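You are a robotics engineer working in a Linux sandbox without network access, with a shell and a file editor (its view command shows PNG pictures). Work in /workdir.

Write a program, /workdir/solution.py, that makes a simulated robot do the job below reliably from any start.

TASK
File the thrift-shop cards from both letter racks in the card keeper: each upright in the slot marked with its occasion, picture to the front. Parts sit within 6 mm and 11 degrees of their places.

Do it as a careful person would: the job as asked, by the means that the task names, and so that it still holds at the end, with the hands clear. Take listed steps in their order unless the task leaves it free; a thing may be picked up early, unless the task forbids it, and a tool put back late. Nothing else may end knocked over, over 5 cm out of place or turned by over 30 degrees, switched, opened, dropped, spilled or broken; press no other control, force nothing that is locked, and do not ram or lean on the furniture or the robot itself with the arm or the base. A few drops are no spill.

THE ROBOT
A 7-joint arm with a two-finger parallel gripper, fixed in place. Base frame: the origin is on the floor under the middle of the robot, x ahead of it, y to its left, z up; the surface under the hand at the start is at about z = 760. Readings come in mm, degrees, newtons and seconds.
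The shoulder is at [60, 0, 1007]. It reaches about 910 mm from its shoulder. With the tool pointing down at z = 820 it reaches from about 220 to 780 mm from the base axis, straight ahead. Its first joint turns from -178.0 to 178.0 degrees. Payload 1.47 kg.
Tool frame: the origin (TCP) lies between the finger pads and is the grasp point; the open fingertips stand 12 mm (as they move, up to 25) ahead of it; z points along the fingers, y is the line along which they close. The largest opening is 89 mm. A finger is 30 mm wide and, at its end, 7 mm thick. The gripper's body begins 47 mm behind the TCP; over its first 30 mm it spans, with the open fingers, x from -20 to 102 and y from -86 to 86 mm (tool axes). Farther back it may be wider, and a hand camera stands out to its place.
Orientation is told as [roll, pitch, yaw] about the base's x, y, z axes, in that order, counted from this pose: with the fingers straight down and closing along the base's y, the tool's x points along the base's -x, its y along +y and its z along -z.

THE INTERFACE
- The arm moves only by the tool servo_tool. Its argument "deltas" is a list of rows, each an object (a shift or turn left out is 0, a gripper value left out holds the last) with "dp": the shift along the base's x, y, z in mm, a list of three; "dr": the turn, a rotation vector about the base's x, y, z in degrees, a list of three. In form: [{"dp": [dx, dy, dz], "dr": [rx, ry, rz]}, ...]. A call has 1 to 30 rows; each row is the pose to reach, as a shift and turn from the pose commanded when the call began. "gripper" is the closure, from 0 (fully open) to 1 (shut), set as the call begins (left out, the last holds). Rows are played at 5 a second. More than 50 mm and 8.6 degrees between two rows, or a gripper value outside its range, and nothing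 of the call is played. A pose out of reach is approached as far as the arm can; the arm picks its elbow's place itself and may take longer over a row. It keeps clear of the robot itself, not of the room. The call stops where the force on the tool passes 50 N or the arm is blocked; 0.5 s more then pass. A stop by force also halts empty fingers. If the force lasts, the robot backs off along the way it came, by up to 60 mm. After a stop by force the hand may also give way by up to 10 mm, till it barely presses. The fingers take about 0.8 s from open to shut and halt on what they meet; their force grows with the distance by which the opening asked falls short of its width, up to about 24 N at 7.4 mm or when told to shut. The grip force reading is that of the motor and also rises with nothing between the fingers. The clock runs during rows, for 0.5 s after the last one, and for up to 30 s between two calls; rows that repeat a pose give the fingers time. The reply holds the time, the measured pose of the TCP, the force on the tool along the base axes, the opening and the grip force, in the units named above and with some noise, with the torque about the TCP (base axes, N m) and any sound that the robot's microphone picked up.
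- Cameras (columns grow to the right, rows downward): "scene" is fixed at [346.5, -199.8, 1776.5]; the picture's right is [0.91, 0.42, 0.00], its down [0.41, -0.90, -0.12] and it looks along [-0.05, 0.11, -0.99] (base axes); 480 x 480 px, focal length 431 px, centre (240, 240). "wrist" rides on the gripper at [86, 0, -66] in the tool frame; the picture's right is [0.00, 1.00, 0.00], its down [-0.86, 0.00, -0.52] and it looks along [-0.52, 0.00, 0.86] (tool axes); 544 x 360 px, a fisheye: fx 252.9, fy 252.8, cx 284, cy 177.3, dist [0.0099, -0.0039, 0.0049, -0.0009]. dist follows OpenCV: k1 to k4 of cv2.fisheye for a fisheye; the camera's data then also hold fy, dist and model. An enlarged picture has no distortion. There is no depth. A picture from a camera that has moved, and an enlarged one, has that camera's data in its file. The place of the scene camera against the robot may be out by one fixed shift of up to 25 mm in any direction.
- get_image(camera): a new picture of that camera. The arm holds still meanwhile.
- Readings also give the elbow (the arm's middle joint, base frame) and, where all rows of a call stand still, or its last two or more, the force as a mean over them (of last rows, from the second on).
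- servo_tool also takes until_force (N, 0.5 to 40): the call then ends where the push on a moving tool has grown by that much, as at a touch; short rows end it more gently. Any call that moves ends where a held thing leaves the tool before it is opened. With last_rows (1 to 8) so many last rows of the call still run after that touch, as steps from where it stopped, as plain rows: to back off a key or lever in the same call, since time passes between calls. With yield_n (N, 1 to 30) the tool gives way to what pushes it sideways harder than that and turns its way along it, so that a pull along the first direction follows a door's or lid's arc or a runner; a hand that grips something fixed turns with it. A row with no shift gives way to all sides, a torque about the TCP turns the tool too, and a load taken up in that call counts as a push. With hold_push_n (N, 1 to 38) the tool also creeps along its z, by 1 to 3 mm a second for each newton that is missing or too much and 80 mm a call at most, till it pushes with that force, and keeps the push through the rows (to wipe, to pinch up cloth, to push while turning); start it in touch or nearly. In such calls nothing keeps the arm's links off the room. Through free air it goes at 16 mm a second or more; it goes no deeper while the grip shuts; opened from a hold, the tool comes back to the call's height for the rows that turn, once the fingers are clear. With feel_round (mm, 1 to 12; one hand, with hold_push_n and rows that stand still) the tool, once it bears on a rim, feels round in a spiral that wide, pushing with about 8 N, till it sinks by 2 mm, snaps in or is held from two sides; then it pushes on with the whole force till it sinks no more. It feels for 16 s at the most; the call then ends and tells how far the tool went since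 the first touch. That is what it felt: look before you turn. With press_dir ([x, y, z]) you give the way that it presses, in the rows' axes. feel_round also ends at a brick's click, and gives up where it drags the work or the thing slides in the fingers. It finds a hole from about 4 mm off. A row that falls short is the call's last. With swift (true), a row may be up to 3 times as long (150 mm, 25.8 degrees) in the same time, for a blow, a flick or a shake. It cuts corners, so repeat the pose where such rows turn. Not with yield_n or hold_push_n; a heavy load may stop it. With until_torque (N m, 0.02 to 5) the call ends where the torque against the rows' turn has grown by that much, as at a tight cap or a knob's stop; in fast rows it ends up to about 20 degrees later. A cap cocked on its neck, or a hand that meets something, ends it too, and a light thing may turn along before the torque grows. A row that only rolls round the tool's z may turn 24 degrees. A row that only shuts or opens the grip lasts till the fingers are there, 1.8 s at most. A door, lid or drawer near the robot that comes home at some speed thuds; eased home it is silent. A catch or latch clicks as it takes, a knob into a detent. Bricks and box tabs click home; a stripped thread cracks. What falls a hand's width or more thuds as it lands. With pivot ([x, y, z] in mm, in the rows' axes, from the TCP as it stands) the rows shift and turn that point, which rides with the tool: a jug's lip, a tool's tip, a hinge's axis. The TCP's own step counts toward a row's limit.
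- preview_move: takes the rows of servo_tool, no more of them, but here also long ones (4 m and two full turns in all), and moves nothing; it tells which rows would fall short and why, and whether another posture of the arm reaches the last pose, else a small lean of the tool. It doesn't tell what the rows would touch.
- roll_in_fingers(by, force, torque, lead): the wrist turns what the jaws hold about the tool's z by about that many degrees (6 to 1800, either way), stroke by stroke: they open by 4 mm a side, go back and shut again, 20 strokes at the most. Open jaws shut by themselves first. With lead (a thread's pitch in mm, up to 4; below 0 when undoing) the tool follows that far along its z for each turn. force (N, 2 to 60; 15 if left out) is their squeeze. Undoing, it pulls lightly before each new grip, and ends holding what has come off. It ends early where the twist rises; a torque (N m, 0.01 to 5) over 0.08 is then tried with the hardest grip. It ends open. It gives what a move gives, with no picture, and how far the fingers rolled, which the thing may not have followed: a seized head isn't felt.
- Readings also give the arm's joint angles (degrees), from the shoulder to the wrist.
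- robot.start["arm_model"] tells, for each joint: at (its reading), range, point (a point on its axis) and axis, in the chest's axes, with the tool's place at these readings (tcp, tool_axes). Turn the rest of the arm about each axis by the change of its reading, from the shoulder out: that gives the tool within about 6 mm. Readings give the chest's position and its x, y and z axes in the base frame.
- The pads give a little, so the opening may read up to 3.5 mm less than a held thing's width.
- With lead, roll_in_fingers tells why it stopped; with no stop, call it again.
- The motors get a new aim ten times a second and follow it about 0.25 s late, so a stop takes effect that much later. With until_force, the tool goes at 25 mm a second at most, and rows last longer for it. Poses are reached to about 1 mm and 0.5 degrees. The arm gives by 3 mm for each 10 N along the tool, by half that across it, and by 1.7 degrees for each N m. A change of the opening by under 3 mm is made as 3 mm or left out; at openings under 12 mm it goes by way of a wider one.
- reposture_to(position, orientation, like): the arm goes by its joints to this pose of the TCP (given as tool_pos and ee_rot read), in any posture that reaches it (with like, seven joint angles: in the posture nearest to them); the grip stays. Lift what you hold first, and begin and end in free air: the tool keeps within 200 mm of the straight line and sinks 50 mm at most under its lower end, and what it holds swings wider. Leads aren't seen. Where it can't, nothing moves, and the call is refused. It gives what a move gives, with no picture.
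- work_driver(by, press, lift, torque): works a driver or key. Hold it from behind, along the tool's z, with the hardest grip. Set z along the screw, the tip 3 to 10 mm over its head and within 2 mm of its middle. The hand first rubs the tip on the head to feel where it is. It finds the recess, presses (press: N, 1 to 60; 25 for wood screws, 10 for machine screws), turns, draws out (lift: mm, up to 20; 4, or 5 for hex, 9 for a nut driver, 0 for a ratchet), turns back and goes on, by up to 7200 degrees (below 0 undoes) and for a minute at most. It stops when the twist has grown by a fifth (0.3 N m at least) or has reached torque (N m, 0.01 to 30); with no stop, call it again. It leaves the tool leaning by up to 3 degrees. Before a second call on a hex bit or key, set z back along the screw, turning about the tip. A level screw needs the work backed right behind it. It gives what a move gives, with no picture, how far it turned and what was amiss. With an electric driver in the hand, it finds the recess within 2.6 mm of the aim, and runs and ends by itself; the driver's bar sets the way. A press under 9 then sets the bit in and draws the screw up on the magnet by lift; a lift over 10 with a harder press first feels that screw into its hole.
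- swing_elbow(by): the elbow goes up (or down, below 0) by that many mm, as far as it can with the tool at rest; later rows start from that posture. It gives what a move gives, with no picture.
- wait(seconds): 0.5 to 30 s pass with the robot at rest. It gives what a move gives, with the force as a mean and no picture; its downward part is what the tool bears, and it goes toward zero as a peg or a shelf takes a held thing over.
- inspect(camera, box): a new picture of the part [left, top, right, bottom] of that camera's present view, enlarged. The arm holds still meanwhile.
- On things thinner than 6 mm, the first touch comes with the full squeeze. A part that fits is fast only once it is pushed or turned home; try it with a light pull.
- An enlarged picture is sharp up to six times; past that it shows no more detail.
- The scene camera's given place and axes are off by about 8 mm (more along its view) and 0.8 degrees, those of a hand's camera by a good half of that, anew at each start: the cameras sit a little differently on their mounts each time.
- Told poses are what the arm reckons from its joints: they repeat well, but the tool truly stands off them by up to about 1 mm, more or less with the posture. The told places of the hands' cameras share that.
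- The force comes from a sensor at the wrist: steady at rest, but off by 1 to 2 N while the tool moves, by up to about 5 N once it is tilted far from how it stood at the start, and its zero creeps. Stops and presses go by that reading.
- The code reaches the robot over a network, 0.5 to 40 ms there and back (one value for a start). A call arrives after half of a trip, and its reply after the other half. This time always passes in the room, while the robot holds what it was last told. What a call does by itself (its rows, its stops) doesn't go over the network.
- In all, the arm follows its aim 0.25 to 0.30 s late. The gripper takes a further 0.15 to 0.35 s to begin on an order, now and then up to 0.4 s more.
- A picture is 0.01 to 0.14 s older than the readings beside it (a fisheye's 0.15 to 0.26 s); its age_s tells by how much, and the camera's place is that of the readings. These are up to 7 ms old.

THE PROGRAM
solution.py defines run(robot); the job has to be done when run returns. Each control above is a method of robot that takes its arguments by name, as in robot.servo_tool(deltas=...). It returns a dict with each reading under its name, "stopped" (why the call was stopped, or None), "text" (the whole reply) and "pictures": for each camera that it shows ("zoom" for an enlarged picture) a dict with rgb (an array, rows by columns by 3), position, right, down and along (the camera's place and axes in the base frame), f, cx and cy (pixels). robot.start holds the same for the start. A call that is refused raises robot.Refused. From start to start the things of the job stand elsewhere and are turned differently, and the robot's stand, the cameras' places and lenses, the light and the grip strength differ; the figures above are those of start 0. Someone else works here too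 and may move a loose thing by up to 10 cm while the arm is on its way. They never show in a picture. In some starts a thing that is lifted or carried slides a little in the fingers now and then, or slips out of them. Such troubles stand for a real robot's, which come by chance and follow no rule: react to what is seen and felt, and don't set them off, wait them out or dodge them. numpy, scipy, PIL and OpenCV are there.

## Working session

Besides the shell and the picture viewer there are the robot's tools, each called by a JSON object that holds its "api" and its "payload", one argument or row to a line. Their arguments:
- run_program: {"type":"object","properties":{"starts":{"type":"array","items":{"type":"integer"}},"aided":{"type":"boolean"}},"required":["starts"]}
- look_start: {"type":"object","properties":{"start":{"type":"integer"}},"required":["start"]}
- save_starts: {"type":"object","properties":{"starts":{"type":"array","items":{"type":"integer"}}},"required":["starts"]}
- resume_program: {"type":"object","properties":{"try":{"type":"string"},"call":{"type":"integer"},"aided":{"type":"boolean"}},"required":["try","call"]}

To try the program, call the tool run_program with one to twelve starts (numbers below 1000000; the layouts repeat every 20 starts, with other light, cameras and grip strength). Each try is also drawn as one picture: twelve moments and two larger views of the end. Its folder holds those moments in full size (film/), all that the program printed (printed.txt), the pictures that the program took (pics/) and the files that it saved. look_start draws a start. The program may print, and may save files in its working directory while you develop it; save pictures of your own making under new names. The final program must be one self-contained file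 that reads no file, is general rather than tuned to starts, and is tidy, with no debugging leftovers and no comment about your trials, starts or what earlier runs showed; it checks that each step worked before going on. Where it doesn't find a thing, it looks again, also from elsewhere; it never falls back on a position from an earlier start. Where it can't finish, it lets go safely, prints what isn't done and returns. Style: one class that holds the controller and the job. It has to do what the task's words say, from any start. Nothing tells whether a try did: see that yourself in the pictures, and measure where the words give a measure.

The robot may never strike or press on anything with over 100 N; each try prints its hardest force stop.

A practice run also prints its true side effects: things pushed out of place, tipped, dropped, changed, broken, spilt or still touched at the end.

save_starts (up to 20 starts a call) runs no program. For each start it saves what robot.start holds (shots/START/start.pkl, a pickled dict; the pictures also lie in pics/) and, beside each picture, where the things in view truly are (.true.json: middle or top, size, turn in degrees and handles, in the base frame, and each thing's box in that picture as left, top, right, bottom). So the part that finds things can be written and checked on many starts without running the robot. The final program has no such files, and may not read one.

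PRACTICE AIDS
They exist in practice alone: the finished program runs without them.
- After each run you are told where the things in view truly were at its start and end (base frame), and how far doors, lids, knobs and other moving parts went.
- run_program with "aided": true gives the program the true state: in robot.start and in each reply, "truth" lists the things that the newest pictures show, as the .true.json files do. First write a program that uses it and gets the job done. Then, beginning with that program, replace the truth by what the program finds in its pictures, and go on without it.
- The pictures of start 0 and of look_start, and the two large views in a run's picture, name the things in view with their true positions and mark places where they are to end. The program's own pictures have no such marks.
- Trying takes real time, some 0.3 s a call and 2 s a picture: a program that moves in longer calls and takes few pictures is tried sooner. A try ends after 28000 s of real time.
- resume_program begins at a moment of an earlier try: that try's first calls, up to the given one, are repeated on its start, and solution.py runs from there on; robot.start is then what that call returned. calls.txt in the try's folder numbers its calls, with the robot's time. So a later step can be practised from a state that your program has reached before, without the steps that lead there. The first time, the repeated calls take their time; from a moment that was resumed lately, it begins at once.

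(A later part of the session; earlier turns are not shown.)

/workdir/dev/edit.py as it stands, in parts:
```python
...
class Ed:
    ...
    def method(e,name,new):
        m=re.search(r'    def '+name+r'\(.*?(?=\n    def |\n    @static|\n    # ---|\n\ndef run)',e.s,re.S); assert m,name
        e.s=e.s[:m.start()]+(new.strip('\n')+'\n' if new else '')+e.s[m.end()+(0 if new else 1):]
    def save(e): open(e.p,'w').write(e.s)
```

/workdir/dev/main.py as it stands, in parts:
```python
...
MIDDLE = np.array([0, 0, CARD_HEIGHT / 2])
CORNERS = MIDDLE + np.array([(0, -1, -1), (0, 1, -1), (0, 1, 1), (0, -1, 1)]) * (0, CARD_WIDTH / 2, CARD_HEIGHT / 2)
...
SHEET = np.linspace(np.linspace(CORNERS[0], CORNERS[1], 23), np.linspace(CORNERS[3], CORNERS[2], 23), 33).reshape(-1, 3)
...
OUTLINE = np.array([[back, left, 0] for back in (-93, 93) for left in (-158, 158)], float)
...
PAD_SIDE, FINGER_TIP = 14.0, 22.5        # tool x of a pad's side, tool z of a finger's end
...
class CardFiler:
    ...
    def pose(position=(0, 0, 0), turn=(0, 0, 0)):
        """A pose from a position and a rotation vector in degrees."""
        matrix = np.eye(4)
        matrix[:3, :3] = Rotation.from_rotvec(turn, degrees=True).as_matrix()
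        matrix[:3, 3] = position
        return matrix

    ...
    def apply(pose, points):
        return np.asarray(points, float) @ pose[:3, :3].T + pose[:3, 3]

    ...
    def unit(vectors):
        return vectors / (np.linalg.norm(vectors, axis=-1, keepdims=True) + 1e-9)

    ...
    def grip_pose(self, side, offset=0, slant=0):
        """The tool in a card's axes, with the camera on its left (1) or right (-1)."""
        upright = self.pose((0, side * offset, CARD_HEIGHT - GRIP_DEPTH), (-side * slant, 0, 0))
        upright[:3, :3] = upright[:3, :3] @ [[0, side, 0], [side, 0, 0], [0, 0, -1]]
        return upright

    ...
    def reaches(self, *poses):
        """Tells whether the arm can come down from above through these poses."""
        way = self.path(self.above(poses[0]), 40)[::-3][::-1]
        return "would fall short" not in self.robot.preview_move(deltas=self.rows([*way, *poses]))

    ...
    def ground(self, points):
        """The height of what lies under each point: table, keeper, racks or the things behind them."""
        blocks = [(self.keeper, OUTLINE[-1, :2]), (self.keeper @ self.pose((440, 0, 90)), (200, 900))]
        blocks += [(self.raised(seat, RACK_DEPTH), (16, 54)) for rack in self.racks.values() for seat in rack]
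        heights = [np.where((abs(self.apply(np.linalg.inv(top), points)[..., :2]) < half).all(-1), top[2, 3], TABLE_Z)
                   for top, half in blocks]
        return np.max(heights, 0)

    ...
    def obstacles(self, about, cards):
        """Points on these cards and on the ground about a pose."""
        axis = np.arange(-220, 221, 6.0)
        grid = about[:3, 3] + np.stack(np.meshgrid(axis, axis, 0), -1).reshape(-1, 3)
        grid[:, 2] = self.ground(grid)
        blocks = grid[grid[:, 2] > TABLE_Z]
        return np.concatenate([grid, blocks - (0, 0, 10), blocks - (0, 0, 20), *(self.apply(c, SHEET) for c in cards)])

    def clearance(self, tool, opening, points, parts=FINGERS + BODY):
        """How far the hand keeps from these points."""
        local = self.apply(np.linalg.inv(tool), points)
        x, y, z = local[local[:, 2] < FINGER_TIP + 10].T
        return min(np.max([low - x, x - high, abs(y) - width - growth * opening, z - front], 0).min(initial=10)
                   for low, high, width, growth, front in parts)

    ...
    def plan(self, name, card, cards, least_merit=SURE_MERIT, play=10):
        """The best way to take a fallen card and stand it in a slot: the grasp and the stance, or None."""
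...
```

```bash
cd /workdir && sed -n 900,1320p dev/main.py
```

```text
    def choose_grip(self, card, name, side):
        """The plainest grasp of a racked card with which the arm reaches both it and its slot, or None."""
        for seat, (offset, slant) in itertools.product(self.leaning(self.seat_of(card), TIPS), GRIPS):
            grip = self.grip_pose(side, offset, slant)
            astride = self.astride(card, seat, grip)
            if max(self.stretch(self.raised(pose, DRAW)) for pose in (astride, self.slot(name) @ grip)) <= REACH + 6:
                self.note("grip", offset, slant, round(seat[2, 0] * 57))
                return dict(grip=grip, scoop=0, opening=PICK_OPENING, astride=astride, pinch=seat @ grip,
                            pull=DRAW * seat[:3, 2])
        return None

    def obstacles(self, about, cards):
        """Points on these cards and on the ground about a pose."""
        axis = np.arange(-220, 221, 6.0)
        grid = about[:3, 3] + np.stack(np.meshgrid(axis, axis, 0), -1).reshape(-1, 3)
        grid[:, 2] = self.ground(grid)
        blocks = grid[grid[:, 2] > TABLE_Z]
        return np.concatenate([grid, blocks - (0, 0, 10), blocks - (0, 0, 20), *(self.apply(c, SHEET) for c in cards)])

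    def clearance(self, tool, opening, points, parts=FINGERS + BODY):
        """How far the hand keeps from these points."""
        local = self.apply(np.linalg.inv(tool), points)
        x, y, z = local[local[:, 2] < FINGER_TIP + 10].T
        return min(np.max([low - x, x - high, abs(y) - width - growth * opening, z - front], 0).min(initial=10)
                   for low, high, width, growth, front in parts)

    def edge_grips(self):
        """Grips all round a card: the frame in the middle of the pinch, its depth and its area."""
        for angle in range(-180, 180, 15):
            frame = self.pose(MIDDLE, (angle, 0, 0))
            _, across, out = self.apply(np.linalg.inv(frame), SHEET).T
            for offset, depth in itertools.product(range(-70, 71, 10), (8, 11, 16, 24, 33)):
                strip = out[abs(across - offset) < 15]
                area = 16 * np.count_nonzero(strip > strip.max(initial=-99) - depth + 2)
                if area > 170:
                    yield angle, frame @ self.pose((0, offset, strip.max() - depth / 2)), depth, area

    def grasps(self, card, cards, play):
        """The best clear grasp of a fallen card from each way. A lying card is scooped by a steeper tool."""
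        seat, lying = self.seat_of(card), abs(card[2, 0]) > 0.7
        points, sheet = self.obstacles(card, cards), self.apply(card, SHEET)
        best = {}
        for (angle, frame, depth, area), side, scoop in itertools.product(
                self.edge_grips(), (1, -1), (0, 15, 30, 45) if lying else (0,)):
            hand = self.pose((0, 0, FINGER_TIP - depth / 2 + GRIP_DEPTH - CARD_HEIGHT)) @ self.grip_pose(side)
            astride = self.astride(card, seat, frame @ self.pose(turn=(0, np.sign(card[2, 0]) * scoop, 0)) @ hand)
            if astride[2, 2] > -0.5 or self.stretch(astride) > REACH + 6:
                continue
            opening = play + depth * np.sin(np.radians(scoop))
            pinch = self.raised(astride, min(depth / 2, 12)) if scoop else seat @ frame @ hand
            ahead = astride @ self.pose((0, 0, -DRAW))
            room = min(self.clearance(astride, opening, points), self.clearance(astride, opening, sheet, BODY))
            if room > 1.5:
                room = min(room, self.clearance(pinch, opening, points),
                           *(self.clearance(self.raised(ahead, rise), opening, sheet) for rise in (0, 25, 50)))
            merit = (min(room, 5) + min(area, 600) / 150 - 3 * astride[2, 2] - scoop / 15
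                     - 3 * (scoop > 0 and depth < 20) - self.random.random() / 2)
            if room > 1.5 and merit > best.get((angle, side, scoop), {"merit": -99})["merit"]:
                best[angle, side, scoop] = dict(merit=merit, grip=frame @ hand, scoop=scoop, opening=opening,
                                                astride=astride, pinch=pinch, angle=angle, depth=depth, room=room,
                                                pull=2 * MIDDLE if lying else DRAW * self.uphill(seat))
        return list(best.values())

    def stances(self, name, turn):
        """Where a card can stand, turned so far in its plane: a slot and its pose there."""
        if turn == 0:
            yield self.slot(name), np.eye(4)
            return
        for index, facing, sign in itertools.product(self.free_slots(), (0, 180), (1, -1)):
            card = self.turned(np.eye(4), MIDDLE, (180, 0, 0)) if turn == 180 else self.resting(sign * turn, 2)
            card = self.pose(turn=(0, 0, facing)) @ card
            if self.apply(card, MIDDLE)[1] * SLOTS[index, 1] > -1 or (index + 6) % 12 in self.free_slots():
                yield self.keeper @ self.pose(SLOTS[index]), card

    def choose_stance(self, name, grip, turns, points):
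        """The first of these turns at which the hand can stand a card in a slot: it, the place and the hold."""
        for turn in turns:
            options = [(self.clearance(place @ card @ grip, RELEASE_OPENING + 4, points) - self.random.random(),
                        place, card @ grip) for place, card in self.stances(name, turn)
                       if (card @ grip)[2, 2] < -0.6 and self.stretch(place @ card @ grip) < REACH]
            for room, place, hold in sorted(options, key=lambda option: -option[0])[:4]:
                if room > 1.5 and self.reaches(place @ hold):
                    return turn, place, hold
        return None

    def plan(self, name, card, cards, least_merit=SURE_MERIT, play=10):
        """The best way to take a fallen card and stand it in a slot: the grasp and the stance, or None."""
        points, best = self.obstacles(self.keeper, cards), (-99, None)
        grasps = [grasp for grasp in self.grasps(card, cards, play) if grasp["merit"] > least_merit]
        for grasp in sorted(grasps, key=lambda grasp: abs(grasp["angle"]) / 15 - grasp["merit"]):
            turns = [turn for turn in STANCES[bool(grasp["scoop"]):] if grasp["merit"] - turn / 15 > best[0]]
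            ahead = grasp["astride"] @ self.pose((0, 0, -DRAW))
            if turns and self.reaches(ahead, grasp["astride"], self.pose(grasp["pull"]) @ grasp["pinch"]):
                stance = self.choose_stance(name, grasp["grip"], turns, points)
                if stance:
                    best = (grasp["merit"] - stance[0] / 15, (grasp, stance))
        return best[1]

    # ---------------------------------------------------------------------- job

    def look_at_card(self, top, side, back, left, up):
        """A picture of a standing card, with the TCP this far from the middle of its top edge."""
        tool = top @ self.pose((back, side * left, up + GRIP_DEPTH - CARD_HEIGHT)) @ self.grip_pose(side)
        self.travel(self.within_reach(tool, top[:3, 3]), gripper=1 - PICK_OPENING / FULL_OPENING)
        return self.look(self.apply(top, CORNERS * (1, 1, 0.83) - (5, 0, 0.83 * CARD_HEIGHT)), margin=25)

    def examine(self, top, side, play):
        """Looks at a standing card from the front and from above: its pose and its occasion, or None for both."""
        views = [self.look_at_card(top, side, -70, -25, 95), self.look_at_card(top, side, 0, 0, 60)]
        card, score = self.fit_card(views, top, side, play)
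        title = score > 0.2 and self.read_title(views[0], card)
        if not title:
            return None, None
        name, left = title
        card = card @ self.pose((0, left, 0))
        self.faces.setdefault(name, self.print_on(views[0], card))
        return card, name

    def let_go(self):
        self.set_opening(max(RELEASE_OPENING, self.reading["opening"]))
        self.move(self.aim @ self.pose((0, 0, -DRAW)), 8)

    def pick(self, grasp, force):
        """Goes astride a card, pinches it and draws it out; tells whether it is in the hand."""
        astride, pinch = grasp["astride"], grasp["pinch"]
        self.set_opening(grasp["opening"])
        if (self.move(astride @ self.pose((0, 0, -DRAW)), 10, until_force=4) and self.move(astride, 5, until_force=3)
                and self.move(pinch, 4)):
            unloaded = self.reading["ft_force"][2]
            self.set_opening(0)
            pinched = self.reading["opening"] > 0.25 if grasp["scoop"] else self.holding()
            drawn = pinched and self.move(self.pose(grasp["pull"]) @ pinch, 5, until_force=force)
            if drawn and self.holding() and unloaded - self.reading["ft_force"][2] < 2:
                return True
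            if self.holding():
                self.move(pinch, 3, until_force=6)
        self.let_go()
        return False

    def carry(self, card, hold, **options):
        """Takes the held card's foot to a pose; tells whether it got there, still held."""
        return self.holding() and self.move(self.within_reach(card @ hold, card[:3, 3]), **options) and self.holding()

    def carry_over(self, place, hold):
        """Takes the held card up, clear of all others, and over a place."""
        return (self.carry(self.at_height(self.aim @ np.linalg.inv(hold), CARRY_HEIGHT), hold)
                and self.carry(self.at_height(place, CARRY_HEIGHT), hold))

    def stand(self, place, hold):
        """Feels the held card down into a slot and leaves it against the back wall; tells whether it went in."""
        if (self.carry_over(place, hold) and self.carry(self.raised(place, 80), hold, step=5, until_force=3)
                and self.carry(self.raised(place, KEEPER_DEPTH + 10), hold, step=5, until_force=3)
                and self.move(self.raised(place, 6) @ hold, 2, until_force=2.5)):
            self.move(self.raised(place, -8) @ hold, 1, until_force=2)
        if not self.holding():
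            return False
        gap = (np.linalg.inv(place) @ self.tool() @ np.linalg.inv(hold))[2, 3]
        self.note("depth", gap)
        if gap > 13:
            self.move(self.raised(self.aim, 15))
            return False
        rest = place @ self.pose((2, 0, gap), (0, 0.6, 0)) @ hold
        self.play([self.raised(self.aim, 1.5)] * 2 + [self.raised(rest, 1.5)] * 2 + [self.raised(rest, 0.3)] * 2)
        self.let_go()
        return True

    def lay_down(self):
        """Lowers a card that is still held till it touches, and lets go."""
        if self.holding():
            self.move(self.at_height(self.aim, 0), 5, until_force=2.5)
        self.let_go()

    def transfer(self, name, grip, place, hold):
        """Lifts the held card high, turns it and stands it at a place; tells whether it went in."""
        nudges = ((0, 0, 0), (0, 3, 0), (0, -3, 0), (2, 0, 0), (-2, 0, 0), (0, 6, 0), (0, -6, 0))
        if (all(self.holding() and self.move(pose) for pose in (self.above(self.aim), self.above(place @ hold)))
                and any(self.stand(place @ self.pose(nudge), hold) for nudge in nudges)):
            self.parked[name] = place @ hold @ np.linalg.inv(grip)
            return True
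        return False

    def put_aside(self, name, grip, cards):
        """Stands a card that is still held on a corner in a free slot, or else lays it down."""
        stance = self.holding() and self.choose_stance(name, grip, STANCES[1:], self.obstacles(self.keeper, cards))
        if not (stance and self.transfer(name, grip, *stance[1:])):
            self.lay_down()

    def insert(self, name, grip, side):
        """Measures how the card is held, over strips of bare wood, and stands it in its slot; tells whether it did."""
        hold, strips = grip, itertools.cycle((2, 32, -28))
        for nudge in (0, 0, 2, -2, 4, -4):
            twist = np.inf
            for back in itertools.islice(strips, 3):
                if not self.carry_over(self.keeper @ self.pose((back, side * 35, 0)), grip):
                    return False
                self.check_keeper(side)
                self.note("keeper", self.keeper)
                seen = self.measure_hold(grip, side)
                if seen and seen[0] < twist:
                    twist, hold = seen
                if twist < 3:
                    break
            if self.stand(self.slot(name) @ self.pose((0, nudge, 0)), hold):
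                return True
        return False

    def push_top(self, top, side, start, end, depth, opening):
        """Sinks the fingertips this deep under the level of a top edge and moves them along its back axis."""
        tool = top @ self.pose((0, 0, GRIP_DEPTH + FINGER_TIP - CARD_HEIGHT - depth)) @ self.grip_pose(side)
        start, end = (self.within_reach(self.pose(top[:3, 0] * back) @ tool, self.apply(top, (back, 0, -depth)))
                      for back in (start, end))
        self.set_opening(opening)
        if self.travel(self.raised(start, 20)):
            self.move(start, 4, until_force=2)
        if self.distance(start) < 2:
            self.move(end, 2, until_force=3)
        self.move(self.raised(self.aim, 25), 8)

    def tip_back(self, side):
        """Combs a rack's cards from the rear, so that any that was knocked forward leans back again."""
        for seat in reversed(self.racked.get(side, [])):
            self.push_top(self.top_of(seat), side, KNOCKED_LEAN - 12, RACK_LEAN - 8, 3.5, 0)

    def check_filed(self, name):
        """Tells whether this occasion's card stands in its slot, and straightens it if it leans."""
        side, slot = self.camera_side(), self.slot(name)
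        for attempt in range(3):
            card, title = self.examine(self.top_of(slot), side, 14)
            if title != name:
                self.filed.discard(name)
                return False
            lean = self.apply(np.linalg.inv(slot) @ card, 2 * MIDDLE)[0]
            self.note("lean", lean)
            if abs(lean) < 7.5 or attempt == 2:
                break
            self.push_top(self.top_of(slot), side, lean, -np.sign(lean) * (NUDGE_OPENING / 2 + 3), 6, NUDGE_OPENING)
            self.disturbed = True
        self.filed.add(name)
        self.strays.pop(name, None)
        return True

    def retrieve(self, name, points):
        """Finds a card that went astray near one of these points and files it; tells whether it is filed."""
        for _ in range(12):
            self.return_to_keeper()
            self.strays.pop(name, None)
            found = next(filter(None, (self.find_fallen(name, point) for point in points)), None)
            if not found:
                return False
            card, cards = found
            self.strays[name] = card
            points = [self.apply(card, MIDDLE), self.keeper[:3, 3]]
            if np.linalg.norm(self.apply(card - self.slot(name), CORNERS), axis=1).max() < 16:
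                return self.check_filed(name)
            if self.covered(name):
                return False
            plan = self.plan(name, card, cards)
            if not plan and self.shove(name, card, cards):
                continue
            plan = plan or self.plan(name, card, cards, least_merit=-3, play=6)
            if not plan:
                return False
            grasp, (turn, place, hold) = plan
            self.note("plan", {k: grasp[k] for k in ("merit", "angle", "depth", "room", "scoop")}, turn, place)
            self.travel(self.above(grasp["astride"] @ self.pose((0, 0, -DRAW))))
            if self.pick(grasp, 8):
                self.parked.pop(name, None)
                if not self.transfer(name, grasp["grip"], place, hold):
                    self.put_aside(name, grasp["grip"], cards)
                points.insert(0, self.aim[:3, 3])
                if turn == 0:
                    self.return_to_keeper()
                    if self.check_filed(name):
                        return True
        return False

    def recover(self, name, points):
        """Files a card that went astray and sets right the racked cards that it may have knocked."""
        self.disturbed = True
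        self.retrieve(name, points)
        self.return_to_keeper()
        for side in self.racked:
            self.tip_back(side)

    def shoves(self, card, points, skews):
        """Clear pushes on a lying card's edges: the tool's first pose, the shift and whether the tip has ground."""
        for length, skew, angle, side in itertools.product((20, 35, 55, 80, 110), skews,
                                                           90 * self.random.permutation(4), (1, -1)):
            frame = card @ self.pose(MIDDLE, (angle, 0, 0))
            size = abs(self.apply(self.pose(turn=(angle, 0, 0)), CORNERS[2] - MIDDLE))
            way = np.array([0, np.sin(np.radians(skew)), np.cos(np.radians(skew))])
            edge = self.apply(frame, -way * size[2] / way[2])
            lane = self.pose(edge, (0, 0, np.degrees(np.arctan2(frame[1, 2], frame[0, 2]))))
            shift = self.unit(frame[:3, :3] @ way * (1, 1, 0)) * length
            track = self.ground(self.apply(lane, [(-9, left, 0) for left in (-13, 0, 13)])
                                + np.linspace(0, shift * (1 + 9 / length), 20)[:, None]).max(1)
            tip = max(track.max(), edge[2] - 6)
            tool = lane @ self.pose((-12, 0, tip - edge[2] + FINGER_TIP))
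            tool[:3, :3] = lane[:3, :3] @ self.grip_pose(side)[:3, :3]
            middle = self.apply(frame, way * (length + 12))
            swept = [abs(self.apply(np.linalg.inv(frame), points - (0, 0, 6) - shift * share)) for share in (0.5, 1)]
            grounded = track[0] == tip and abs(card[2, 0]) > 0.999
            if (abs(card[2, 0]) > 0.9 and tip < edge[2] + (2 if grounded else -3)
                    and middle[2] - self.ground(middle) < 10
                    and not any((near < size + (3, 0, 0)).all(1).any() for near in swept)
                    and all(self.clearance(self.pose(shift * share + (0, 0, 4)) @ tool, 0, points) > 2
                            for share in (0, 0.5, 1))):
                yield tool, shift, grounded

    def choose_shove(self, name, card, cards):
        """A push after which a lying card can be scooped, else one that brings all of it onto the keeper, or None."""
        def jut(pose):
            return (abs(self.apply(np.linalg.inv(self.keeper) @ pose, CORNERS)[:, :2]) - OUTLINE[-1, :2]).max()

        points = self.obstacles(card, cards)
        for skews in ((0,), (25, -25)):
            for tool, shift, grounded in self.shoves(card, points, skews):
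                moved = self.pose(shift) @ card
                if self.reaches(tool, self.pose(shift) @ tool) and self.plan(name, moved, cards):
                    return tool, shift, grounded
        return next(((tool, shift, grounded) for tool, shift, grounded in self.shoves(card, points, (0, 25, -25))
                     if jut(self.pose(shift) @ card) < -15 < jut(card) - 3
                     and self.reaches(tool, self.pose(shift) @ tool)), None)

    def shove(self, name, card, cards):
        """Pushes a lying card on by an edge; tells whether there was a way."""
        choice = self.choose_shove(name, card, cards)
        if not choice:
            return False
        tool, shift, grounded = choice
        self.note("shove", shift, grounded)
        self.travel(self.above(tool), gripper=1.0)
        if self.move(self.raised(tool, 8), 10, until_force=4):
            self.move(self.raised(tool, -5 if grounded else 1.5), 1, until_force=1.5)
            self.play(self.path(self.pose(shift + 5.5 * self.unit(shift)) @ self.aim, 3),
                      **({"hold_push_n": 2} if grounded else {"until_force": 3}))
        self.aim = self.tool()
        self.move(self.raised(self.pose(-3 * self.unit(shift)) @ self.aim, 3))
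        self.move(self.above(self.aim))
        return True

    def file_card(self, card, name, side):
        """Takes a card from its rack to its slot; tells whether all went as planned."""
        grasp, seat = self.choose_grip(card, name, side), self.seat_of(card)
        if grasp is None:
            return False
        held = self.pick(grasp, 3)
        if not held and self.examine(self.top_of(seat), side, 22)[1] == name:
            self.tip_back(side)
            return False
        self.racked[side] = [other for other in self.racked.get(side, [])
                             if np.linalg.norm(other[:3, 3] - seat[:3, 3]) > RACK_PITCH / 2]
        if held and not self.insert(name, grasp["grip"], side):
            self.put_aside(name, grasp["grip"], [self.slot(other) for other in self.filed])
        points = [self.aim[:3, 3], self.keeper[:3, 3], seat[:3, 3]]
        if held and self.check_filed(name):
            return True
        self.recover(name, points)
        return False

    def missing(self):
        return [name for name in TITLES if name not in self.filed]

    def unfound(self):
        return [name for name in self.missing() if name not in self.strays]

    def empty_rack(self, place, side):
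        """Files the cards that stand about a place, and looks afresh after each setback."""
        setbacks = [0] * len(RACK_TOPS)
        while self.unfound():
            self.return_to_keeper()
            for step, (score, top) in enumerate(self.survey(place, side)):
                if score < 0.1 or setbacks[step] >= 3 or not self.unfound():
                    continue
                card, name = self.examine(top, side, 6)
                if not (self.covered(name) or self.file_card(card, name, side) if name else score < 0.35):
                    setbacks[step] += 1
                    break
            else:
                return

    def file_all(self):
        if not self.find_keeper():
            print("The card keeper was not found.")
            return
        for back, left in RACK_PLACES:
            places = [(self.keeper @ self.pose((back, side * left, 0)), side) for side in (1, -1)]
            places = [(place, 1 if self.bearing(place) < self.heading(self.keeper) else -1) for place, _ in places]
            places.sort(key=lambda place: np.linalg.norm(place[0][:3, 3] - self.shoulder))
            if self.unfound():
                self.survey(*places[1])
            for place in places:
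                self.empty_rack(*place)
        for name in self.faces.keys() - self.filed:
            places = [self.strays.get(name, self.keeper)] + [rack[2] for rack in self.racks.values()]
            self.retrieve(name, [self.apply(place, MIDDLE) for place in places])
        for _ in range(4):
            self.disturbed = False
            for name in sorted(self.filed, key=self.slot_of.get):
                if not self.check_filed(name):
                    self.recover(name, [self.slot(name)[:3, 3]])
            if not self.disturbed:
                break
        self.return_to_keeper()

    def run(self):
        try:
            self.file_all()
        except self.robot.Refused as refusal:
            print("Stopped, as the robot refused a call:", refusal)
            self.aim = self.tool()
            with contextlib.suppress(self.robot.Refused):
                self.lay_down()
                self.move(self.raised(self.aim, DRAW))
        print("Not filed: " + ", ".join(self.missing()) if self.missing() else "All cards are filed.")


def run(robot):
    CardFiler(robot).run()
```

```bash
cd /workdir && cat dev/t51.py && cat dev/tf2.py && cat dev/drop.py && cat dev/wrap.py && cat dev/mk.sh && cat dev/edit.py
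```

```text
import sys; sys.path.insert(0,'dev')
from tf2 import *
run=sys.argv[1]; K=int(sys.argv[2])
for k,(f,st,wide,close,t) in enumerate(events(run)):
    if k!=K: continue
    card,cards=st['result']; name=st['name']; inv=np.linalg.inv(f.keeper)
    for _ in range(4):
        t0=time.time(); print(f.apply(inv@card,CORNERS)[:,:2].ravel())
        p=f.plan(name,card,cards)
        if p: print('plan',p[0]['angle'],p[0]['scoop'],p[0]['merit'],p[1][0]); break
        c=f.choose_shove(name,card,cards); print(c and (inv[:3,:3]@c[1],c[2]),time.time()-t0)
        if not c: break
        card=f.pose(c[1])@card
    break
import time
from off import *
class F(Off):
    def reaches(s,*poses): return all(s.stretch(p)<=REACH+8 for p in poses)
def events(run):
    f=F(run)
    for i,(tag,r) in enumerate(f.L):
        if 'state' in r:
            st=r['state']; f.at(i); f.racks=st['racks']; f.racked=st['racked']; f.faces=st['faces']; f.filed=st['filed']; f.slot_of=st['slot_of']
            wide=[f.v(j) for j in range(i,i+7)]; close=[f.v(j) for j in range(i+7,min(i+12,len(f.L)))]
            yield f,st,wide,close,st['T'].get(f"small {st['name']} card")
def draw(f,v,cards,lines=()):
    i=v['rgb'][...,::-1].astype(np.uint8).copy()
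    for l in lines: p=f.project(v,l); cv2.line(i,tuple(p[0].astype(int)),tuple(p[1].astype(int)),(255,0,0),1)
    for k,c in enumerate(cards): cv2.polylines(i,[f.project(v,f.apply(c,[(0,-44.5,0),(0,44.5,0),(0,44.5,127),(0,0,127),(0,0,117),(0,0,127),(0,-44.5,127)])).round().astype(np.int32)],True,(0,255,0) if k==0 else (0,0,255),1)
    return i

def face_of(f,name,upto):
    i=[i for i,(tag,r) in enumerate(f.L[:upto]) if r.get('found') and r['found'][1]==name][0]
    return f.print_on(f.v(i-1),f.L[i][1]['found'][0])
if __name__=='__main__':
  for run in sys.argv[1:]:
    if '011' in run:
        import tfall
        f,st,t=tfall.load(run); E=[(f,st,f.views,None,t)]
    else: E=itertools.islice(events(run),1)
    for f,st,wide,close,t in E:
        name=st['name']; f.faces[name]=face_of(f,name,9999); t0=time.time()
        cards=f.standing_cards(wide); f.notes=[]; G=sorted(f.fallen_guesses(wide,name,cards),key=lambda g:-g[0])
        c=G[0][1]
        print(run[5:],name,round(time.time()-t0),'tilt',round(np.degrees(np.arccos(c[2,2]))),t['tilt'],[(round(float(n[2]),2),round(float(n[3]),2),round(float(np.linalg.norm(n[1]-t['centre'])))) for n in sorted(f.notes,key=lambda n:-n[2]-n[3])],end=' ')
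        if close: f.fit_fallen(close,c,name,cards); n=f.notes[-1]; print('close',round(n[2],2),round(n[3],2),n[1]-t['centre'],end='')
        print(flush=True)

# ---- development: forced drops ----
import random
class Dropped(BaseException): pass
class Drop(Dev):
    def insert(s,name,grip,side):
        s.count=getattr(s,'count',0)+1
        if s.count not in s.when: return Dev.insert(s,name,grip,side)
        rnd=s.rnd
        now=s.aim@np.linalg.inv(grip)
        places=[s.at_height(now,CARRY_HEIGHT),s.at_height(s.keeper@s.pose((0,side*35,0)),CARRY_HEIGHT),s.at_height(s.slot(name),CARRY_HEIGHT),s.raised(s.slot(name),45)]
        leg=rnd.choices(range(4),[2,5,2,1])[0]
        for p in places[:leg]: s.carry(p,grip)
        p=places[leg]; rows=s.path(s.within_reach(p@grip,p[:3,3]),40)
        k=rnd.randrange(len(rows))
        if k>1: s.play(rows[:k-1])
        s.play(rows[max(k-1,0):k+2]+[rows[min(k+1,len(rows)-1)]]*2,gripper=1-9/89)
        s.robot.wait(seconds=1.0)
        s.play([s.aim]*4,gripper=1.0)
        log('DROP',s.count,name,'leg',leg,k,len(rows),'time',s.reading['time'])
        s.dropped=name
        return False
    def retrieve(s,name,points):
        ok=Dev.retrieve(s,name,points)
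        if STOP_AFTER and name==getattr(s,'dropped',None):
            s.move(s.above(s.aim)); raise Dropped
        return ok
STOP_AFTER=True
def run(robot):
    d=Drop(robot); d.rnd=random.Random(int(np.asarray(robot.start['pictures']['scene']['rgb']).sum()))
    d.when=[d.rnd.randint(1,11)]
    try: d.run()
    except Dropped: pass
    except Exception: log(traceback.format_exc()); raise
    finally: pickle.dump(d.pics,open('log.pkl','wb')); log('done',len(d.filed),d.reading['time'])


# ---- development logging ----
import builtins, pickle, traceback
np.set_printoptions(precision=2, suppress=True, linewidth=250)
def log(*a):
    with open('log.txt','a') as f: builtins.print(*a,file=f)
class Dev(CardFiler):
    def __init__(s,r):
        CardFiler.__init__(s,r); s.pics=[]; s.T={}; s.up(r.start); s.cur=None
    def up(s,r):
        for t in r.get('truth',[]): s.T[t['name']]=t
    def note(s,*a):
        log('   ',*[ (np.r_[x[:3,3],s.heading(x)] if getattr(x,'shape',0)==(4,4) else (x.ravel() if hasattr(x,'ravel') else x)) for x in a])
    def look(s,points,margin=12):
        import sys
        tag=sys._getframe(1).f_code.co_name
        real=s.robot; got=[]
        class P:
            def inspect(_,**k): got.append(real.inspect(**k)); return got[-1]
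        s.robot=P()
        try: v=CardFiler.look(s,points,margin)
        finally: s.robot=real
        r=got[0]; s.up(r)
        s.pics.append((f'{tag} {s.cur}',dict(pictures=dict(r['pictures']),truth=r.get('truth'),err=s.mount_error,tool=s.tool(),keeper=s.keeper,points=np.array(points),args={k:x for k,x in sys._getframe(1).f_locals.items() if k in('top','side','hold','card','level','guess','name')})))
        return v
    def play(s,poses,**o):
        ok=CardFiler.play(s,poses,**o); r=s.reading
        e=np.linalg.inv(poses[-1])@s.tool()
        with open('moves.txt','a') as f: builtins.print(r['time'],len(poses),o,r['tool_pos'],r['ee_rot'],'err',e[:3,3],Rotation.from_matrix(e[:3,:3]).as_rotvec(degrees=True),r['ft_force'],r['opening'],r['joint angles'],round(s.stretch(poses[-1])),r['stopped'],file=f)
        if not ok and not('as much as was asked' in str(r['stopped']) and o.get('until_force')==2): log('  STOP',r['time'],r['tool_pos'],o,str(r['stopped'])[:90])
        return ok
    def calibrate(s,g,si):
        ok=CardFiler.calibrate(s,g,si)
        log('calib',ok,[len(x[2]) for x in si],s.mount_error[:3,3],Rotation.from_matrix(s.mount_error[:3,:3]).as_rotvec(degrees=True),s.T.get('card keeper',{}).get('centre')); 
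        if ok: s.note('keeper',s.keeper)
        return ok
    def examine(s,top,side,play):
        s.cur=None; r=CardFiler.examine(s,top,side,play); s.cur=r[1]
        s.pics[-1][1]['found']=r
        if s.T and r[1]:
            card=r[0]; c=s.apply(card,(0,0,63.5)); t=min((t for k,t in s.T.items() if k.startswith('small')),key=lambda t:np.linalg.norm(c-t['centre']))
            tn=t['name'][6:-5]; log('card',r[1],'' if tn==r[1] else 'WRONG '+tn,'err',(c-t['centre'])@card[:3,:3],round(s.heading(card)-t['yaw']-90,1))
        else: log('card',s.cur)
        return r

    def measure_hold(s,hold,side):
        h=CardFiler.measure_hold(s,hold,side)
        t=s.T.get(f'small {s.cur} card')
        if t and h is not None:
            c=s.tool()@np.linalg.inv(h[1]); log('    holderr',(s.apply(c,(0,0,63.5))-t['centre'])@c[:3,:3],t['tilt'],round(float(np.degrees(np.arccos(min(1,c[2,2])))),1))
        return h
    def find_fallen(s,name,point):
        s.cur=name; n=len(s.pics); log('find_fallen',name,s.reading['time'],np.array(point))
        st=dict(racks=dict(s.racks),racked=dict(s.racked),faces=dict(s.faces),filed=set(s.filed),slot_of=s.slot_of,name=name,point=point)
        r=CardFiler.find_fallen(s,name,point); st['result']=r; st['T']=dict(s.T); s.pics[n][1]['state']=st
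        t=s.T.get(f'small {name} card')
        if t: log('  FALLEN',name,'true',s.apply(np.linalg.inv(s.keeper),t['centre']),t['tilt'],'err',r and (s.apply(r[0],MIDDLE)-t['centre'])@r[0][:3,:3],r and round(float(np.degrees(np.arccos(min(1,r[0][2,2])))),1))
        else: log('  FALLEN',name,r and s.apply(np.linalg.inv(s.keeper)@r[0],MIDDLE))
        return r
    def retrieve(s,name,points):
        ok=CardFiler.retrieve(s,name,points); log('RETRIEVE',name,ok,s.reading['time']); return ok
    def pick(s,*a):
        ok=CardFiler.pick(s,*a)
        if not ok: log('  PICK failed',s.reading['time'])
        return ok
    def push_top(s,*a):
        log('  STRAIGHTEN' if a[-1] else '  TIPBACK',s.reading['time']); return CardFiler.push_top(s,*a)
    def check_filed(s,name):
        ok=CardFiler.check_filed(s,name); t=s.T.get(f'small {name} card')
        if t:
            K=s.T['card keeper']; k=s.pose(K['centre'],(0,0,K['yaw']+90))
            log('  FILED',name,ok,s.apply(np.linalg.inv(k),t['centre'])[:2]-SLOTS[s.slot_of[name],:2],t['tilt'],t['foot_top_z'],'bias',getattr(s,'b',None))
        else: log('  FILED',name,ok)
        return ok
def run(robot):
    d=Dev(robot)
    try: d.run()
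    except Exception: log(traceback.format_exc()); raise
    finally: pickle.dump(d.pics,open('log.pkl','wb')); log('done',len(d.filed),d.reading['time'])
#!/bin/bash
# mk.sh [final]
cd /workdir
python3 - "$1" <<'P'
import re,sys
s=open('dev/main.py').read().replace('#TABLES#\n',open('dev/tables.py').read())
open('dev/built.py','w').write(s)
f=re.sub(r'^ *self\.note\(.*\n','',s,flags=re.M)
f=f.replace('''    def note(self, *items):
        pass

''','').replace('angle=angle, depth=depth, room=room,','angle=angle,')
assert 'note' not in f
open('dev/final.py','w').write(f)
for i,l in enumerate(f.split('\n')):
    if len(l)>120: print('long',i+1,len(l))
P
if [ "$1" = final ]; then cp dev/final.py solution.py; else cat dev/built.py dev/wrap.py > solution.py; fi
import re
class Ed:
    def __init__(e,p='/workdir/dev/main.py'): e.p=p; e.s=open(p).read()
    def sub(e,a,b):
        assert e.s.count(a)==1,(e.s.count(a),a); e.s=e.s.replace(a,b)
    def method(e,name,new):
        m=re.search(r'    def '+name+r'\(.*?(?=\n    def |\n    @static|\n    # ---|\n\ndef run)',e.s,re.S); assert m,name
        e.s=e.s[:m.start()]+(new.strip('\n')+'\n' if new else '')+e.s[m.end()+(0 if new else 1):]
    def save(e): open(e.p,'w').write(e.s)
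```

```bash
cd /workdir && cat > dev/e25.py <<'P'
from edit import *
e=Ed()
e.method('shoves','''
    def shoves(self, card, points, skews):
        """Clear pushes on a lying card's edges: the tool's first pose, the shift and whether the tip has ground."""
        for length, skew, angle in itertools.product((20, 35, 55, 80, 110), skews, 90 * self.random.permutation(4)):
            frame = card @ self.pose(MIDDLE, (angle, 0, 0))
            size = abs(self.apply(self.pose(turn=(angle, 0, 0)), CORNERS[2] - MIDDLE))
            way = np.array([0, np.sin(np.radians(skew)), np.cos(np.radians(skew))])
            edge = self.apply(frame, -way * size[2] / way[2])
            lane = self.pose(edge, (0, 0, np.degrees(np.arctan2(frame[1, 2], frame[0, 2]))))
            shift = self.unit(frame[:3, :3] @ way * (1, 1, 0)) * length
            track = self.ground(self.apply(lane, [(-9, left, 0) for left in (-13, 0, 13)])
                                + np.linspace(0, shift * (1 + 9 / length), 20)[:, None]).max(1)
            tip = max(track.max(), edge[2] - 6)
            middle = self.apply(frame, way * (length + 12))
            swept = [abs(self.apply(np.linalg.inv(frame), points - (0, 0, 6) - shift * share)) for share in (0.5, 1)]
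            grounded = track[0] == tip and abs(card[2, 0]) > 0.999
            if (abs(card[2, 0]) < 0.9 or tip > edge[2] + (2 if grounded else -3) or middle[2] - self.ground(middle) > 10
                    or any((near < size + (3, 0, 0)).all(1).any() for near in swept)):
                continue
            for side in (1, -1):
                tool = lane @ self.pose((-12, 0, tip - edge[2] + FINGER_TIP))
                tool[:3, :3] = lane[:3, :3] @ self.grip_pose(side)[:3, :3]
                if (all(self.clearance(self.pose(shift * share + (0, 0, 4)) @ tool, 0, points) > 2
                        for share in (0, 0.5, 1)) and self.reaches(tool, self.pose(shift) @ tool)):
                    yield tool, shift, grounded
                    break
''')
e.method('choose_shove','''
    def choose_shove(self, name, card, cards):
        """A push after which a lying card can be scooped, else one that brings all of it onto the keeper, or None."""
        def jut(pose):
            return (abs(self.apply(np.linalg.inv(self.keeper) @ pose, CORNERS)[:, :2]) - OUTLINE[-1, :2]).max()

        points = self.obstacles(card, cards)
        for tool, shift, grounded in self.shoves(card, points, (0,)):
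            sheet = self.apply(card, SHEET) + shift
            if (sheet[:, 2] - self.ground(sheet)).max() > 8 and self.plan(name, self.pose(shift) @ card, cards):
                return tool, shift, grounded
        return next(((tool, shift, grounded) for tool, shift, grounded in self.shoves(card, points, (0, 25, -25))
                     if jut(self.pose(shift) @ card) < -15 < jut(card) - 3), None)
''')
e.save()
P
cd dev && python3 e25.py && cd .. && bash dev/mk.sh && time python3 dev/t51.py runs/026_start110 0
```

```text
[-15.45 -54.5  -24.5   34.04 101.84  46.97 110.89 -41.57]
(array([-41.01,  68.69,   0.  ]), np.True_) 46.74193859100342
[-56.46  14.19 -65.52 102.73  60.82 115.65  69.88  27.11]
(array([-54.71,  -5.6 ,   0.  ]), np.True_) 22.468856811523438
[-111.17    8.59 -120.23   97.13    6.11  110.05   15.17   21.52]
plan -120 45 6.527074991107327 72
real	1m17.048s
user	1m14.730s
sys	0m1.835s
```

```bash
cd /workdir && python3 -m cProfile -s tottime dev/t51.py runs/026_start110 0 | head -30; nproc
```

```text
[-15.45 -54.5  -24.5   34.04 101.84  46.97 110.89 -41.57]
(array([-41.01,  68.69,   0.  ]), np.True_) 51.49619007110596
[-56.46  14.19 -65.52 102.73  60.82 115.65  69.88  27.11]
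(array([-54.71,  -5.6 ,   0.  ]), np.True_) 25.145538568496704
[-111.17    8.59 -120.23   97.13    6.11  110.05   15.17   21.52]
plan -120 45 6.527074991107327 72
         15179219 function calls (15162952 primitive calls) in 84.669 seconds

   Ordered by: internal time

   ncalls  tottime  percall  cumtime  percall filename:lineno(function)
   689916   16.597    0.000   35.362    0.000 built.py:964(<genexpr>)
   328143   13.963    0.000   14.103    0.000 built.py:140(apply)
  1283317   12.814    0.000   12.814    0.000 {method 'reduce' of 'numpy.ufunc' objects}
    80613   11.345    0.000   62.687    0.001 built.py:960(clearance)
   805325    8.317    0.000   10.842    0.000 built.py:132(pose)
       20    2.869    0.143   80.685    4.034 built.py:978(grasps)
   648734    2.169    0.000    2.169    0.000 {built-in method builtins.abs}
   805352    1.812    0.000    2.526    0.000 _twodim_base_impl.py:176(eye)
   609513    1.730    0.000   13.184    0.000 fromnumeric.py:69(_wrapreduction)
    84073    1.329    0.000    2.690    0.000 _linalg.py:557(inv)
        2    1.217    0.608    1.217    0.608 {built-in method _pickle.load}
   171571    1.198    0.000    3.297    0.000 built.py:193(grip_pose)
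   171520    0.896    0.000    3.660    0.000 built.py:937(astride)
   609508    0.891    0.000   14.075    0.000 fromnumeric.py:3052(max)
   712079    0.855    0.000    0.855    0.000 {built-in method builtins.getattr}
    64565    0.668    0.000    0.986    0.000 built.py:168(stretch)
   246357    0.492    0.000   35.854    0.000 {built-in method builtins.min}
   805353    0.481    0.000    0.481    0.000 {built-in method numpy.zeros}
   609315    0.424    0.000    2.649    0.000 {method 'min' of 'numpy.ndarray' objects}
2
```

{"api": "run_program", "payload": {
  "starts": [112,110,129],
  "aided": true
}}

```text
start 112: the program ran to its end; ended at 723 s after 492 calls; force stops 0; side effects: none; picture: runs/027_start112/film.png
truly, at the start (base frame, mm): small halloween card middle [279.0, 507.0, 829.0], turned -37.0 degrees; small thank-you card middle [297.0, 531.0, 835.0], turned -37.0 degrees; small new home card middle [315.0, 555.0, 841.0], turned -37.0 degrees; small christmas card middle [333.0, 579.0, 847.0], turned -37.0 degrees; small new baby card middle [351.0, 603.0, 853.0], turned -37.0 degrees; small valentine card middle [369.0, 627.0, 859.0], turned -37.0 degrees; small wedding card middle [620.0, 126.0, 829.0], turned -50.0 degrees; small good luck card middle [642.0, 145.0, 835.0], turned -50.0 degrees; small birthday card middle [665.0, 165.0, 841.0], turned -50.0 degrees; small easter card middle [688.0, 184.0, 847.0], turned -50.0 degrees; small get-well card middle [711.0, 203.0, 853.0], turned -50.0 degrees; card keeper middle [509.0, 382.0, 776.0], turned -45.0 degrees; short letter rack middle [661.0, 161.0, 786.0], turned -50.0 degrees
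truly, at the end (base frame, mm): small halloween card middle [517.0, 315.0, 831.0], turned -45.0 degrees; small thank-you card middle [463.0, 410.0, 831.0], turned -45.0 degrees; small new home card middle [580.0, 378.0, 831.0], turned -45.0 degrees; small christmas card middle [420.0, 367.0, 831.0], turned -45.0 degrees; small new baby card middle [526.0, 473.0, 831.0], turned -45.0 degrees; small valentine card middle [536.0, 337.0, 831.0], turned -45.0 degrees; small wedding card middle [505.0, 452.0, 831.0], turned -45.0 degrees; small good luck card middle [558.0, 355.0, 831.0], turned -45.0 degrees; small birthday card middle [441.0, 388.0, 831.0], turned -45.0 degrees; small easter card middle [493.0, 293.0, 831.0], turned -45.0 degrees; small get-well card middle [484.0, 431.0, 831.0], turned -45.0 degrees; card keeper middle [509.0, 382.0, 776.0], turned -45.0 degrees; long letter rack middle [320.0, 562.0, 789.0], turned -37.0 degrees; white coffee mug middle [584.0, 720.0, 820.0], turned -38.0 degrees; short letter rack middle [661.0, 161.0, 786.0], turned -50.0 degrees; red coaster middle [572.0, 735.0, 762.0], turned -45.0 degrees
truly, parts that move: front leaf of the bethlehem card turns from 0 (shut) to 180 (open) degrees: -0 at the start, -0 to -0 on the way, -0 at the end; front leaf of the gold-bordered star card turns from 0 (shut) to 180 (open) degrees: -0 at the start, -0 to -0 on the way, -0 at the end; journal cover turns from 0 (shut) to 192 (open) degrees: -0 at the start, -0 to -0 on the way, -0 at the end; front leaf of the blue best-wishes card turns from 0 (shut) to 180 (open) degrees: -0 at the start, -0 to -0 on the way, -0 at the end; front leaf of the navy silent night card turns from 0 (shut) to 180 (open) degrees: -0 at the start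, -0 to -0 on the way, -0 at the end
All cards are filed.

start 110: the program ran to its end; ended at 1374 s after 938 calls; force stops 0; side effects: none; picture: runs/027_start110/film.png
truly, at the start (base frame, mm): small halloween card middle [155.0, 576.0, 829.0], turned -39.0 degrees; small thank-you card middle [173.0, 599.0, 835.0], turned -39.0 degrees; small new home card middle [192.0, 623.0, 841.0], turned -39.0 degrees; small christmas card middle [211.0, 646.0, 847.0], turned -39.0 degrees; small new baby card middle [230.0, 669.0, 853.0], turned -39.0 degrees; small valentine card middle [248.0, 693.0, 859.0], turned -39.0 degrees; small wedding card middle [543.0, 185.0, 829.0], turned -43.0 degrees; small good luck card middle [564.0, 207.0, 835.0], turned -43.0 degrees; small birthday card middle [584.0, 229.0, 841.0], turned -43.0 degrees; small easter card middle [604.0, 251.0, 847.0], turned -43.0 degrees; small get-well card middle [625.0, 273.0, 853.0], turned -43.0 degrees; long letter rack middle [198.0, 630.0, 789.0], turned -39.0 degrees; card keeper middle [438.0, 453.0, 776.0], turned -45.0 degrees
truly, at the end (base frame, mm): small halloween card middle [445.0, 385.0, 831.0], turned -45.0 degrees; small thank-you card middle [392.0, 480.0, 831.0], turned -45.0 degrees; small new home card middle [508.0, 449.0, 831.0], turned -45.0 degrees; small christmas card middle [349.0, 439.0, 831.0], turned -45.0 degrees; small new baby card middle [450.0, 539.0, 831.0], turned -45.0 degrees; small valentine card middle [466.0, 406.0, 831.0], turned -45.0 degrees; small wedding card middle [437.0, 525.0, 831.0], turned -45.0 degrees; small good luck card middle [487.0, 428.0, 831.0], turned -45.0 degrees; small birthday card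 middle [372.0, 459.0, 831.0], turned -45.0 degrees; small easter card middle [424.0, 364.0, 831.0], turned -45.0 degrees; small get-well card middle [412.0, 503.0, 831.0], turned -45.0 degrees; card keeper middle [438.0, 453.0, 776.0], turned -45.0 degrees; short letter rack middle [580.0, 225.0, 786.0], turned -43.0 degrees; front leaf of the bethlehem card middle [743.0, 547.0, 772.0], turned to -0.0 degrees (shut 0.0, open 180.0); front leaf of the gold-bordered star card middle [719.0, 604.0, 768.0], turned to -0.0 degrees (shut 0.0, open 180.0); front leaf of the navy silent night card middle [732.0, 616.0, 769.0], turned to -0.0 degrees (shut 0.0, open 180.0)
truly, parts that move: front leaf of the bethlehem card turns from 0 (shut) to 180 (open) degrees: -0 at the start, -0 to -0 on the way, -0 at the end; front leaf of the gold-bordered star card turns from 0 (shut) to 180 (open) degrees: -0 at the start, -0 to -0 on the way, -0 at the end; front leaf of the navy silent night card turns from 0 (shut) to 180 (open) degrees: -0 at the start, -0 to -0 on the way, -0 at the end; journal cover turns from 0 (shut) to 192 (open) degrees: -0 at the start, -0 to -0 on the way, -0 at the end; front leaf of the blue best-wishes card turns from 0 (shut) to 180 (open) degrees: -0 at the start, -0 to -0 on the way, -0 at the end; front leaf of the blue holy night card turns from 0 (shut) to 180 (open) degrees: 0.1 at the start, 0.1 to 0.1 on the way, 0.1 at the end; flap of the cream envelope turns from 0 (shut) to 180 (open) degrees: 0.3 at the start, 0.3 to 0.3 on the way, 0.3 at the end; flap of the kraft envelope turns from 0 (shut) to 180 (open) degrees: -0 at the start, -0 to -0 on the way, -0 at the end
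Not filed: new baby

start 129: the program ran to its end; ended at 640 s after 405 calls; force stops 0; side effects: none; picture: runs/027_start129/film.png
truly, at the start (base frame, mm): small halloween card middle [368.0, 314.0, 829.0], turned -62.0 degrees; small thank-you card middle [394.0, 328.0, 835.0], turned -62.0 degrees; small new home card middle [421.0, 342.0, 841.0], turned -62.0 degrees; small christmas card middle [447.0, 357.0, 847.0], turned -62.0 degrees; small new baby card middle [474.0, 371.0, 853.0], turned -62.0 degrees; small valentine card middle [500.0, 385.0, 859.0], turned -62.0 degrees; small wedding card middle [363.0, -207.0, 829.0], turned -82.0 degrees; small good luck card middle [393.0, -203.0, 835.0], turned -82.0 degrees; small birthday card middle [423.0, -199.0, 841.0], turned -82.0 degrees; small easter card middle [452.0, -195.0, 847.0], turned -82.0 degrees; small get-well card middle [482.0, -191.0, 853.0], turned -82.0 degrees; long letter rack middle [429.0, 347.0, 789.0], turned -62.0 degrees
truly, at the end (base frame, mm): small halloween card middle [437.0, 7.0, 831.0], turned -90.0 degrees; small thank-you card middle [467.0, 111.0, 831.0], turned -90.0 degrees; small new home card middle [527.0, 7.0, 831.0], turned -90.0 degrees; small christmas card middle [407.0, 112.0, 831.0], turned -90.0 degrees; small new baby card middle [556.0, 114.0, 831.0], turned -90.0 degrees; small valentine card middle [467.0, 7.0, 831.0], turned -90.0 degrees; small wedding card middle [527.0, 112.0, 831.0], turned -90.0 degrees; small good luck card middle [496.0, 8.0, 831.0], turned -90.0 degrees; small birthday card middle [437.0, 112.0, 831.0], turned -90.0 degrees; small easter card middle [407.0, 7.0, 831.0], turned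 -90.0 degrees; small get-well card middle [497.0, 113.0, 831.0], turned -90.0 degrees; card keeper middle [480.0, 60.0, 776.0], turned -90.0 degrees; short letter rack middle [416.0, -200.0, 786.0], turned -82.0 degrees; front leaf of the bethlehem card middle [762.0, -89.0, 772.0], turned to -0.0 degrees (shut 0.0, open 180.0); bethlehem card middle [762.0, -89.0, 771.0], turned 1.0 degrees; front leaf of the gold-bordered star card middle [785.0, -32.0, 768.0], turned to -0.0 degrees (shut 0.0, open 180.0)
truly, parts that move: front leaf of the bethlehem card turns from 0 (shut) to 180 (open) degrees: -0 at the start, -0 to -0 on the way, -0 at the end; front leaf of the gold-bordered star card turns from 0 (shut) to 180 (open) degrees: -0 at the start, -0 to -0 on the way, -0 at the end; front leaf of the navy silent night card turns from 0 (shut) to 180 (open) degrees: -0 at the start, -0 to -0 on the way, -0 at the end; journal cover turns from 0 (shut) to 192 (open) degrees: -0 at the start, -0 to -0 on the way, -0 at the end; front leaf of the blue best-wishes card turns from 0 (shut) to 180 (open) degrees: -0 at the start, -0 to -0 on the way, -0 at the end; third journal page turns from 0 (shut) to 178 (open) degrees: -0 at the start, -0 to -0 on the way, -0 at the end
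All cards are filed.
```

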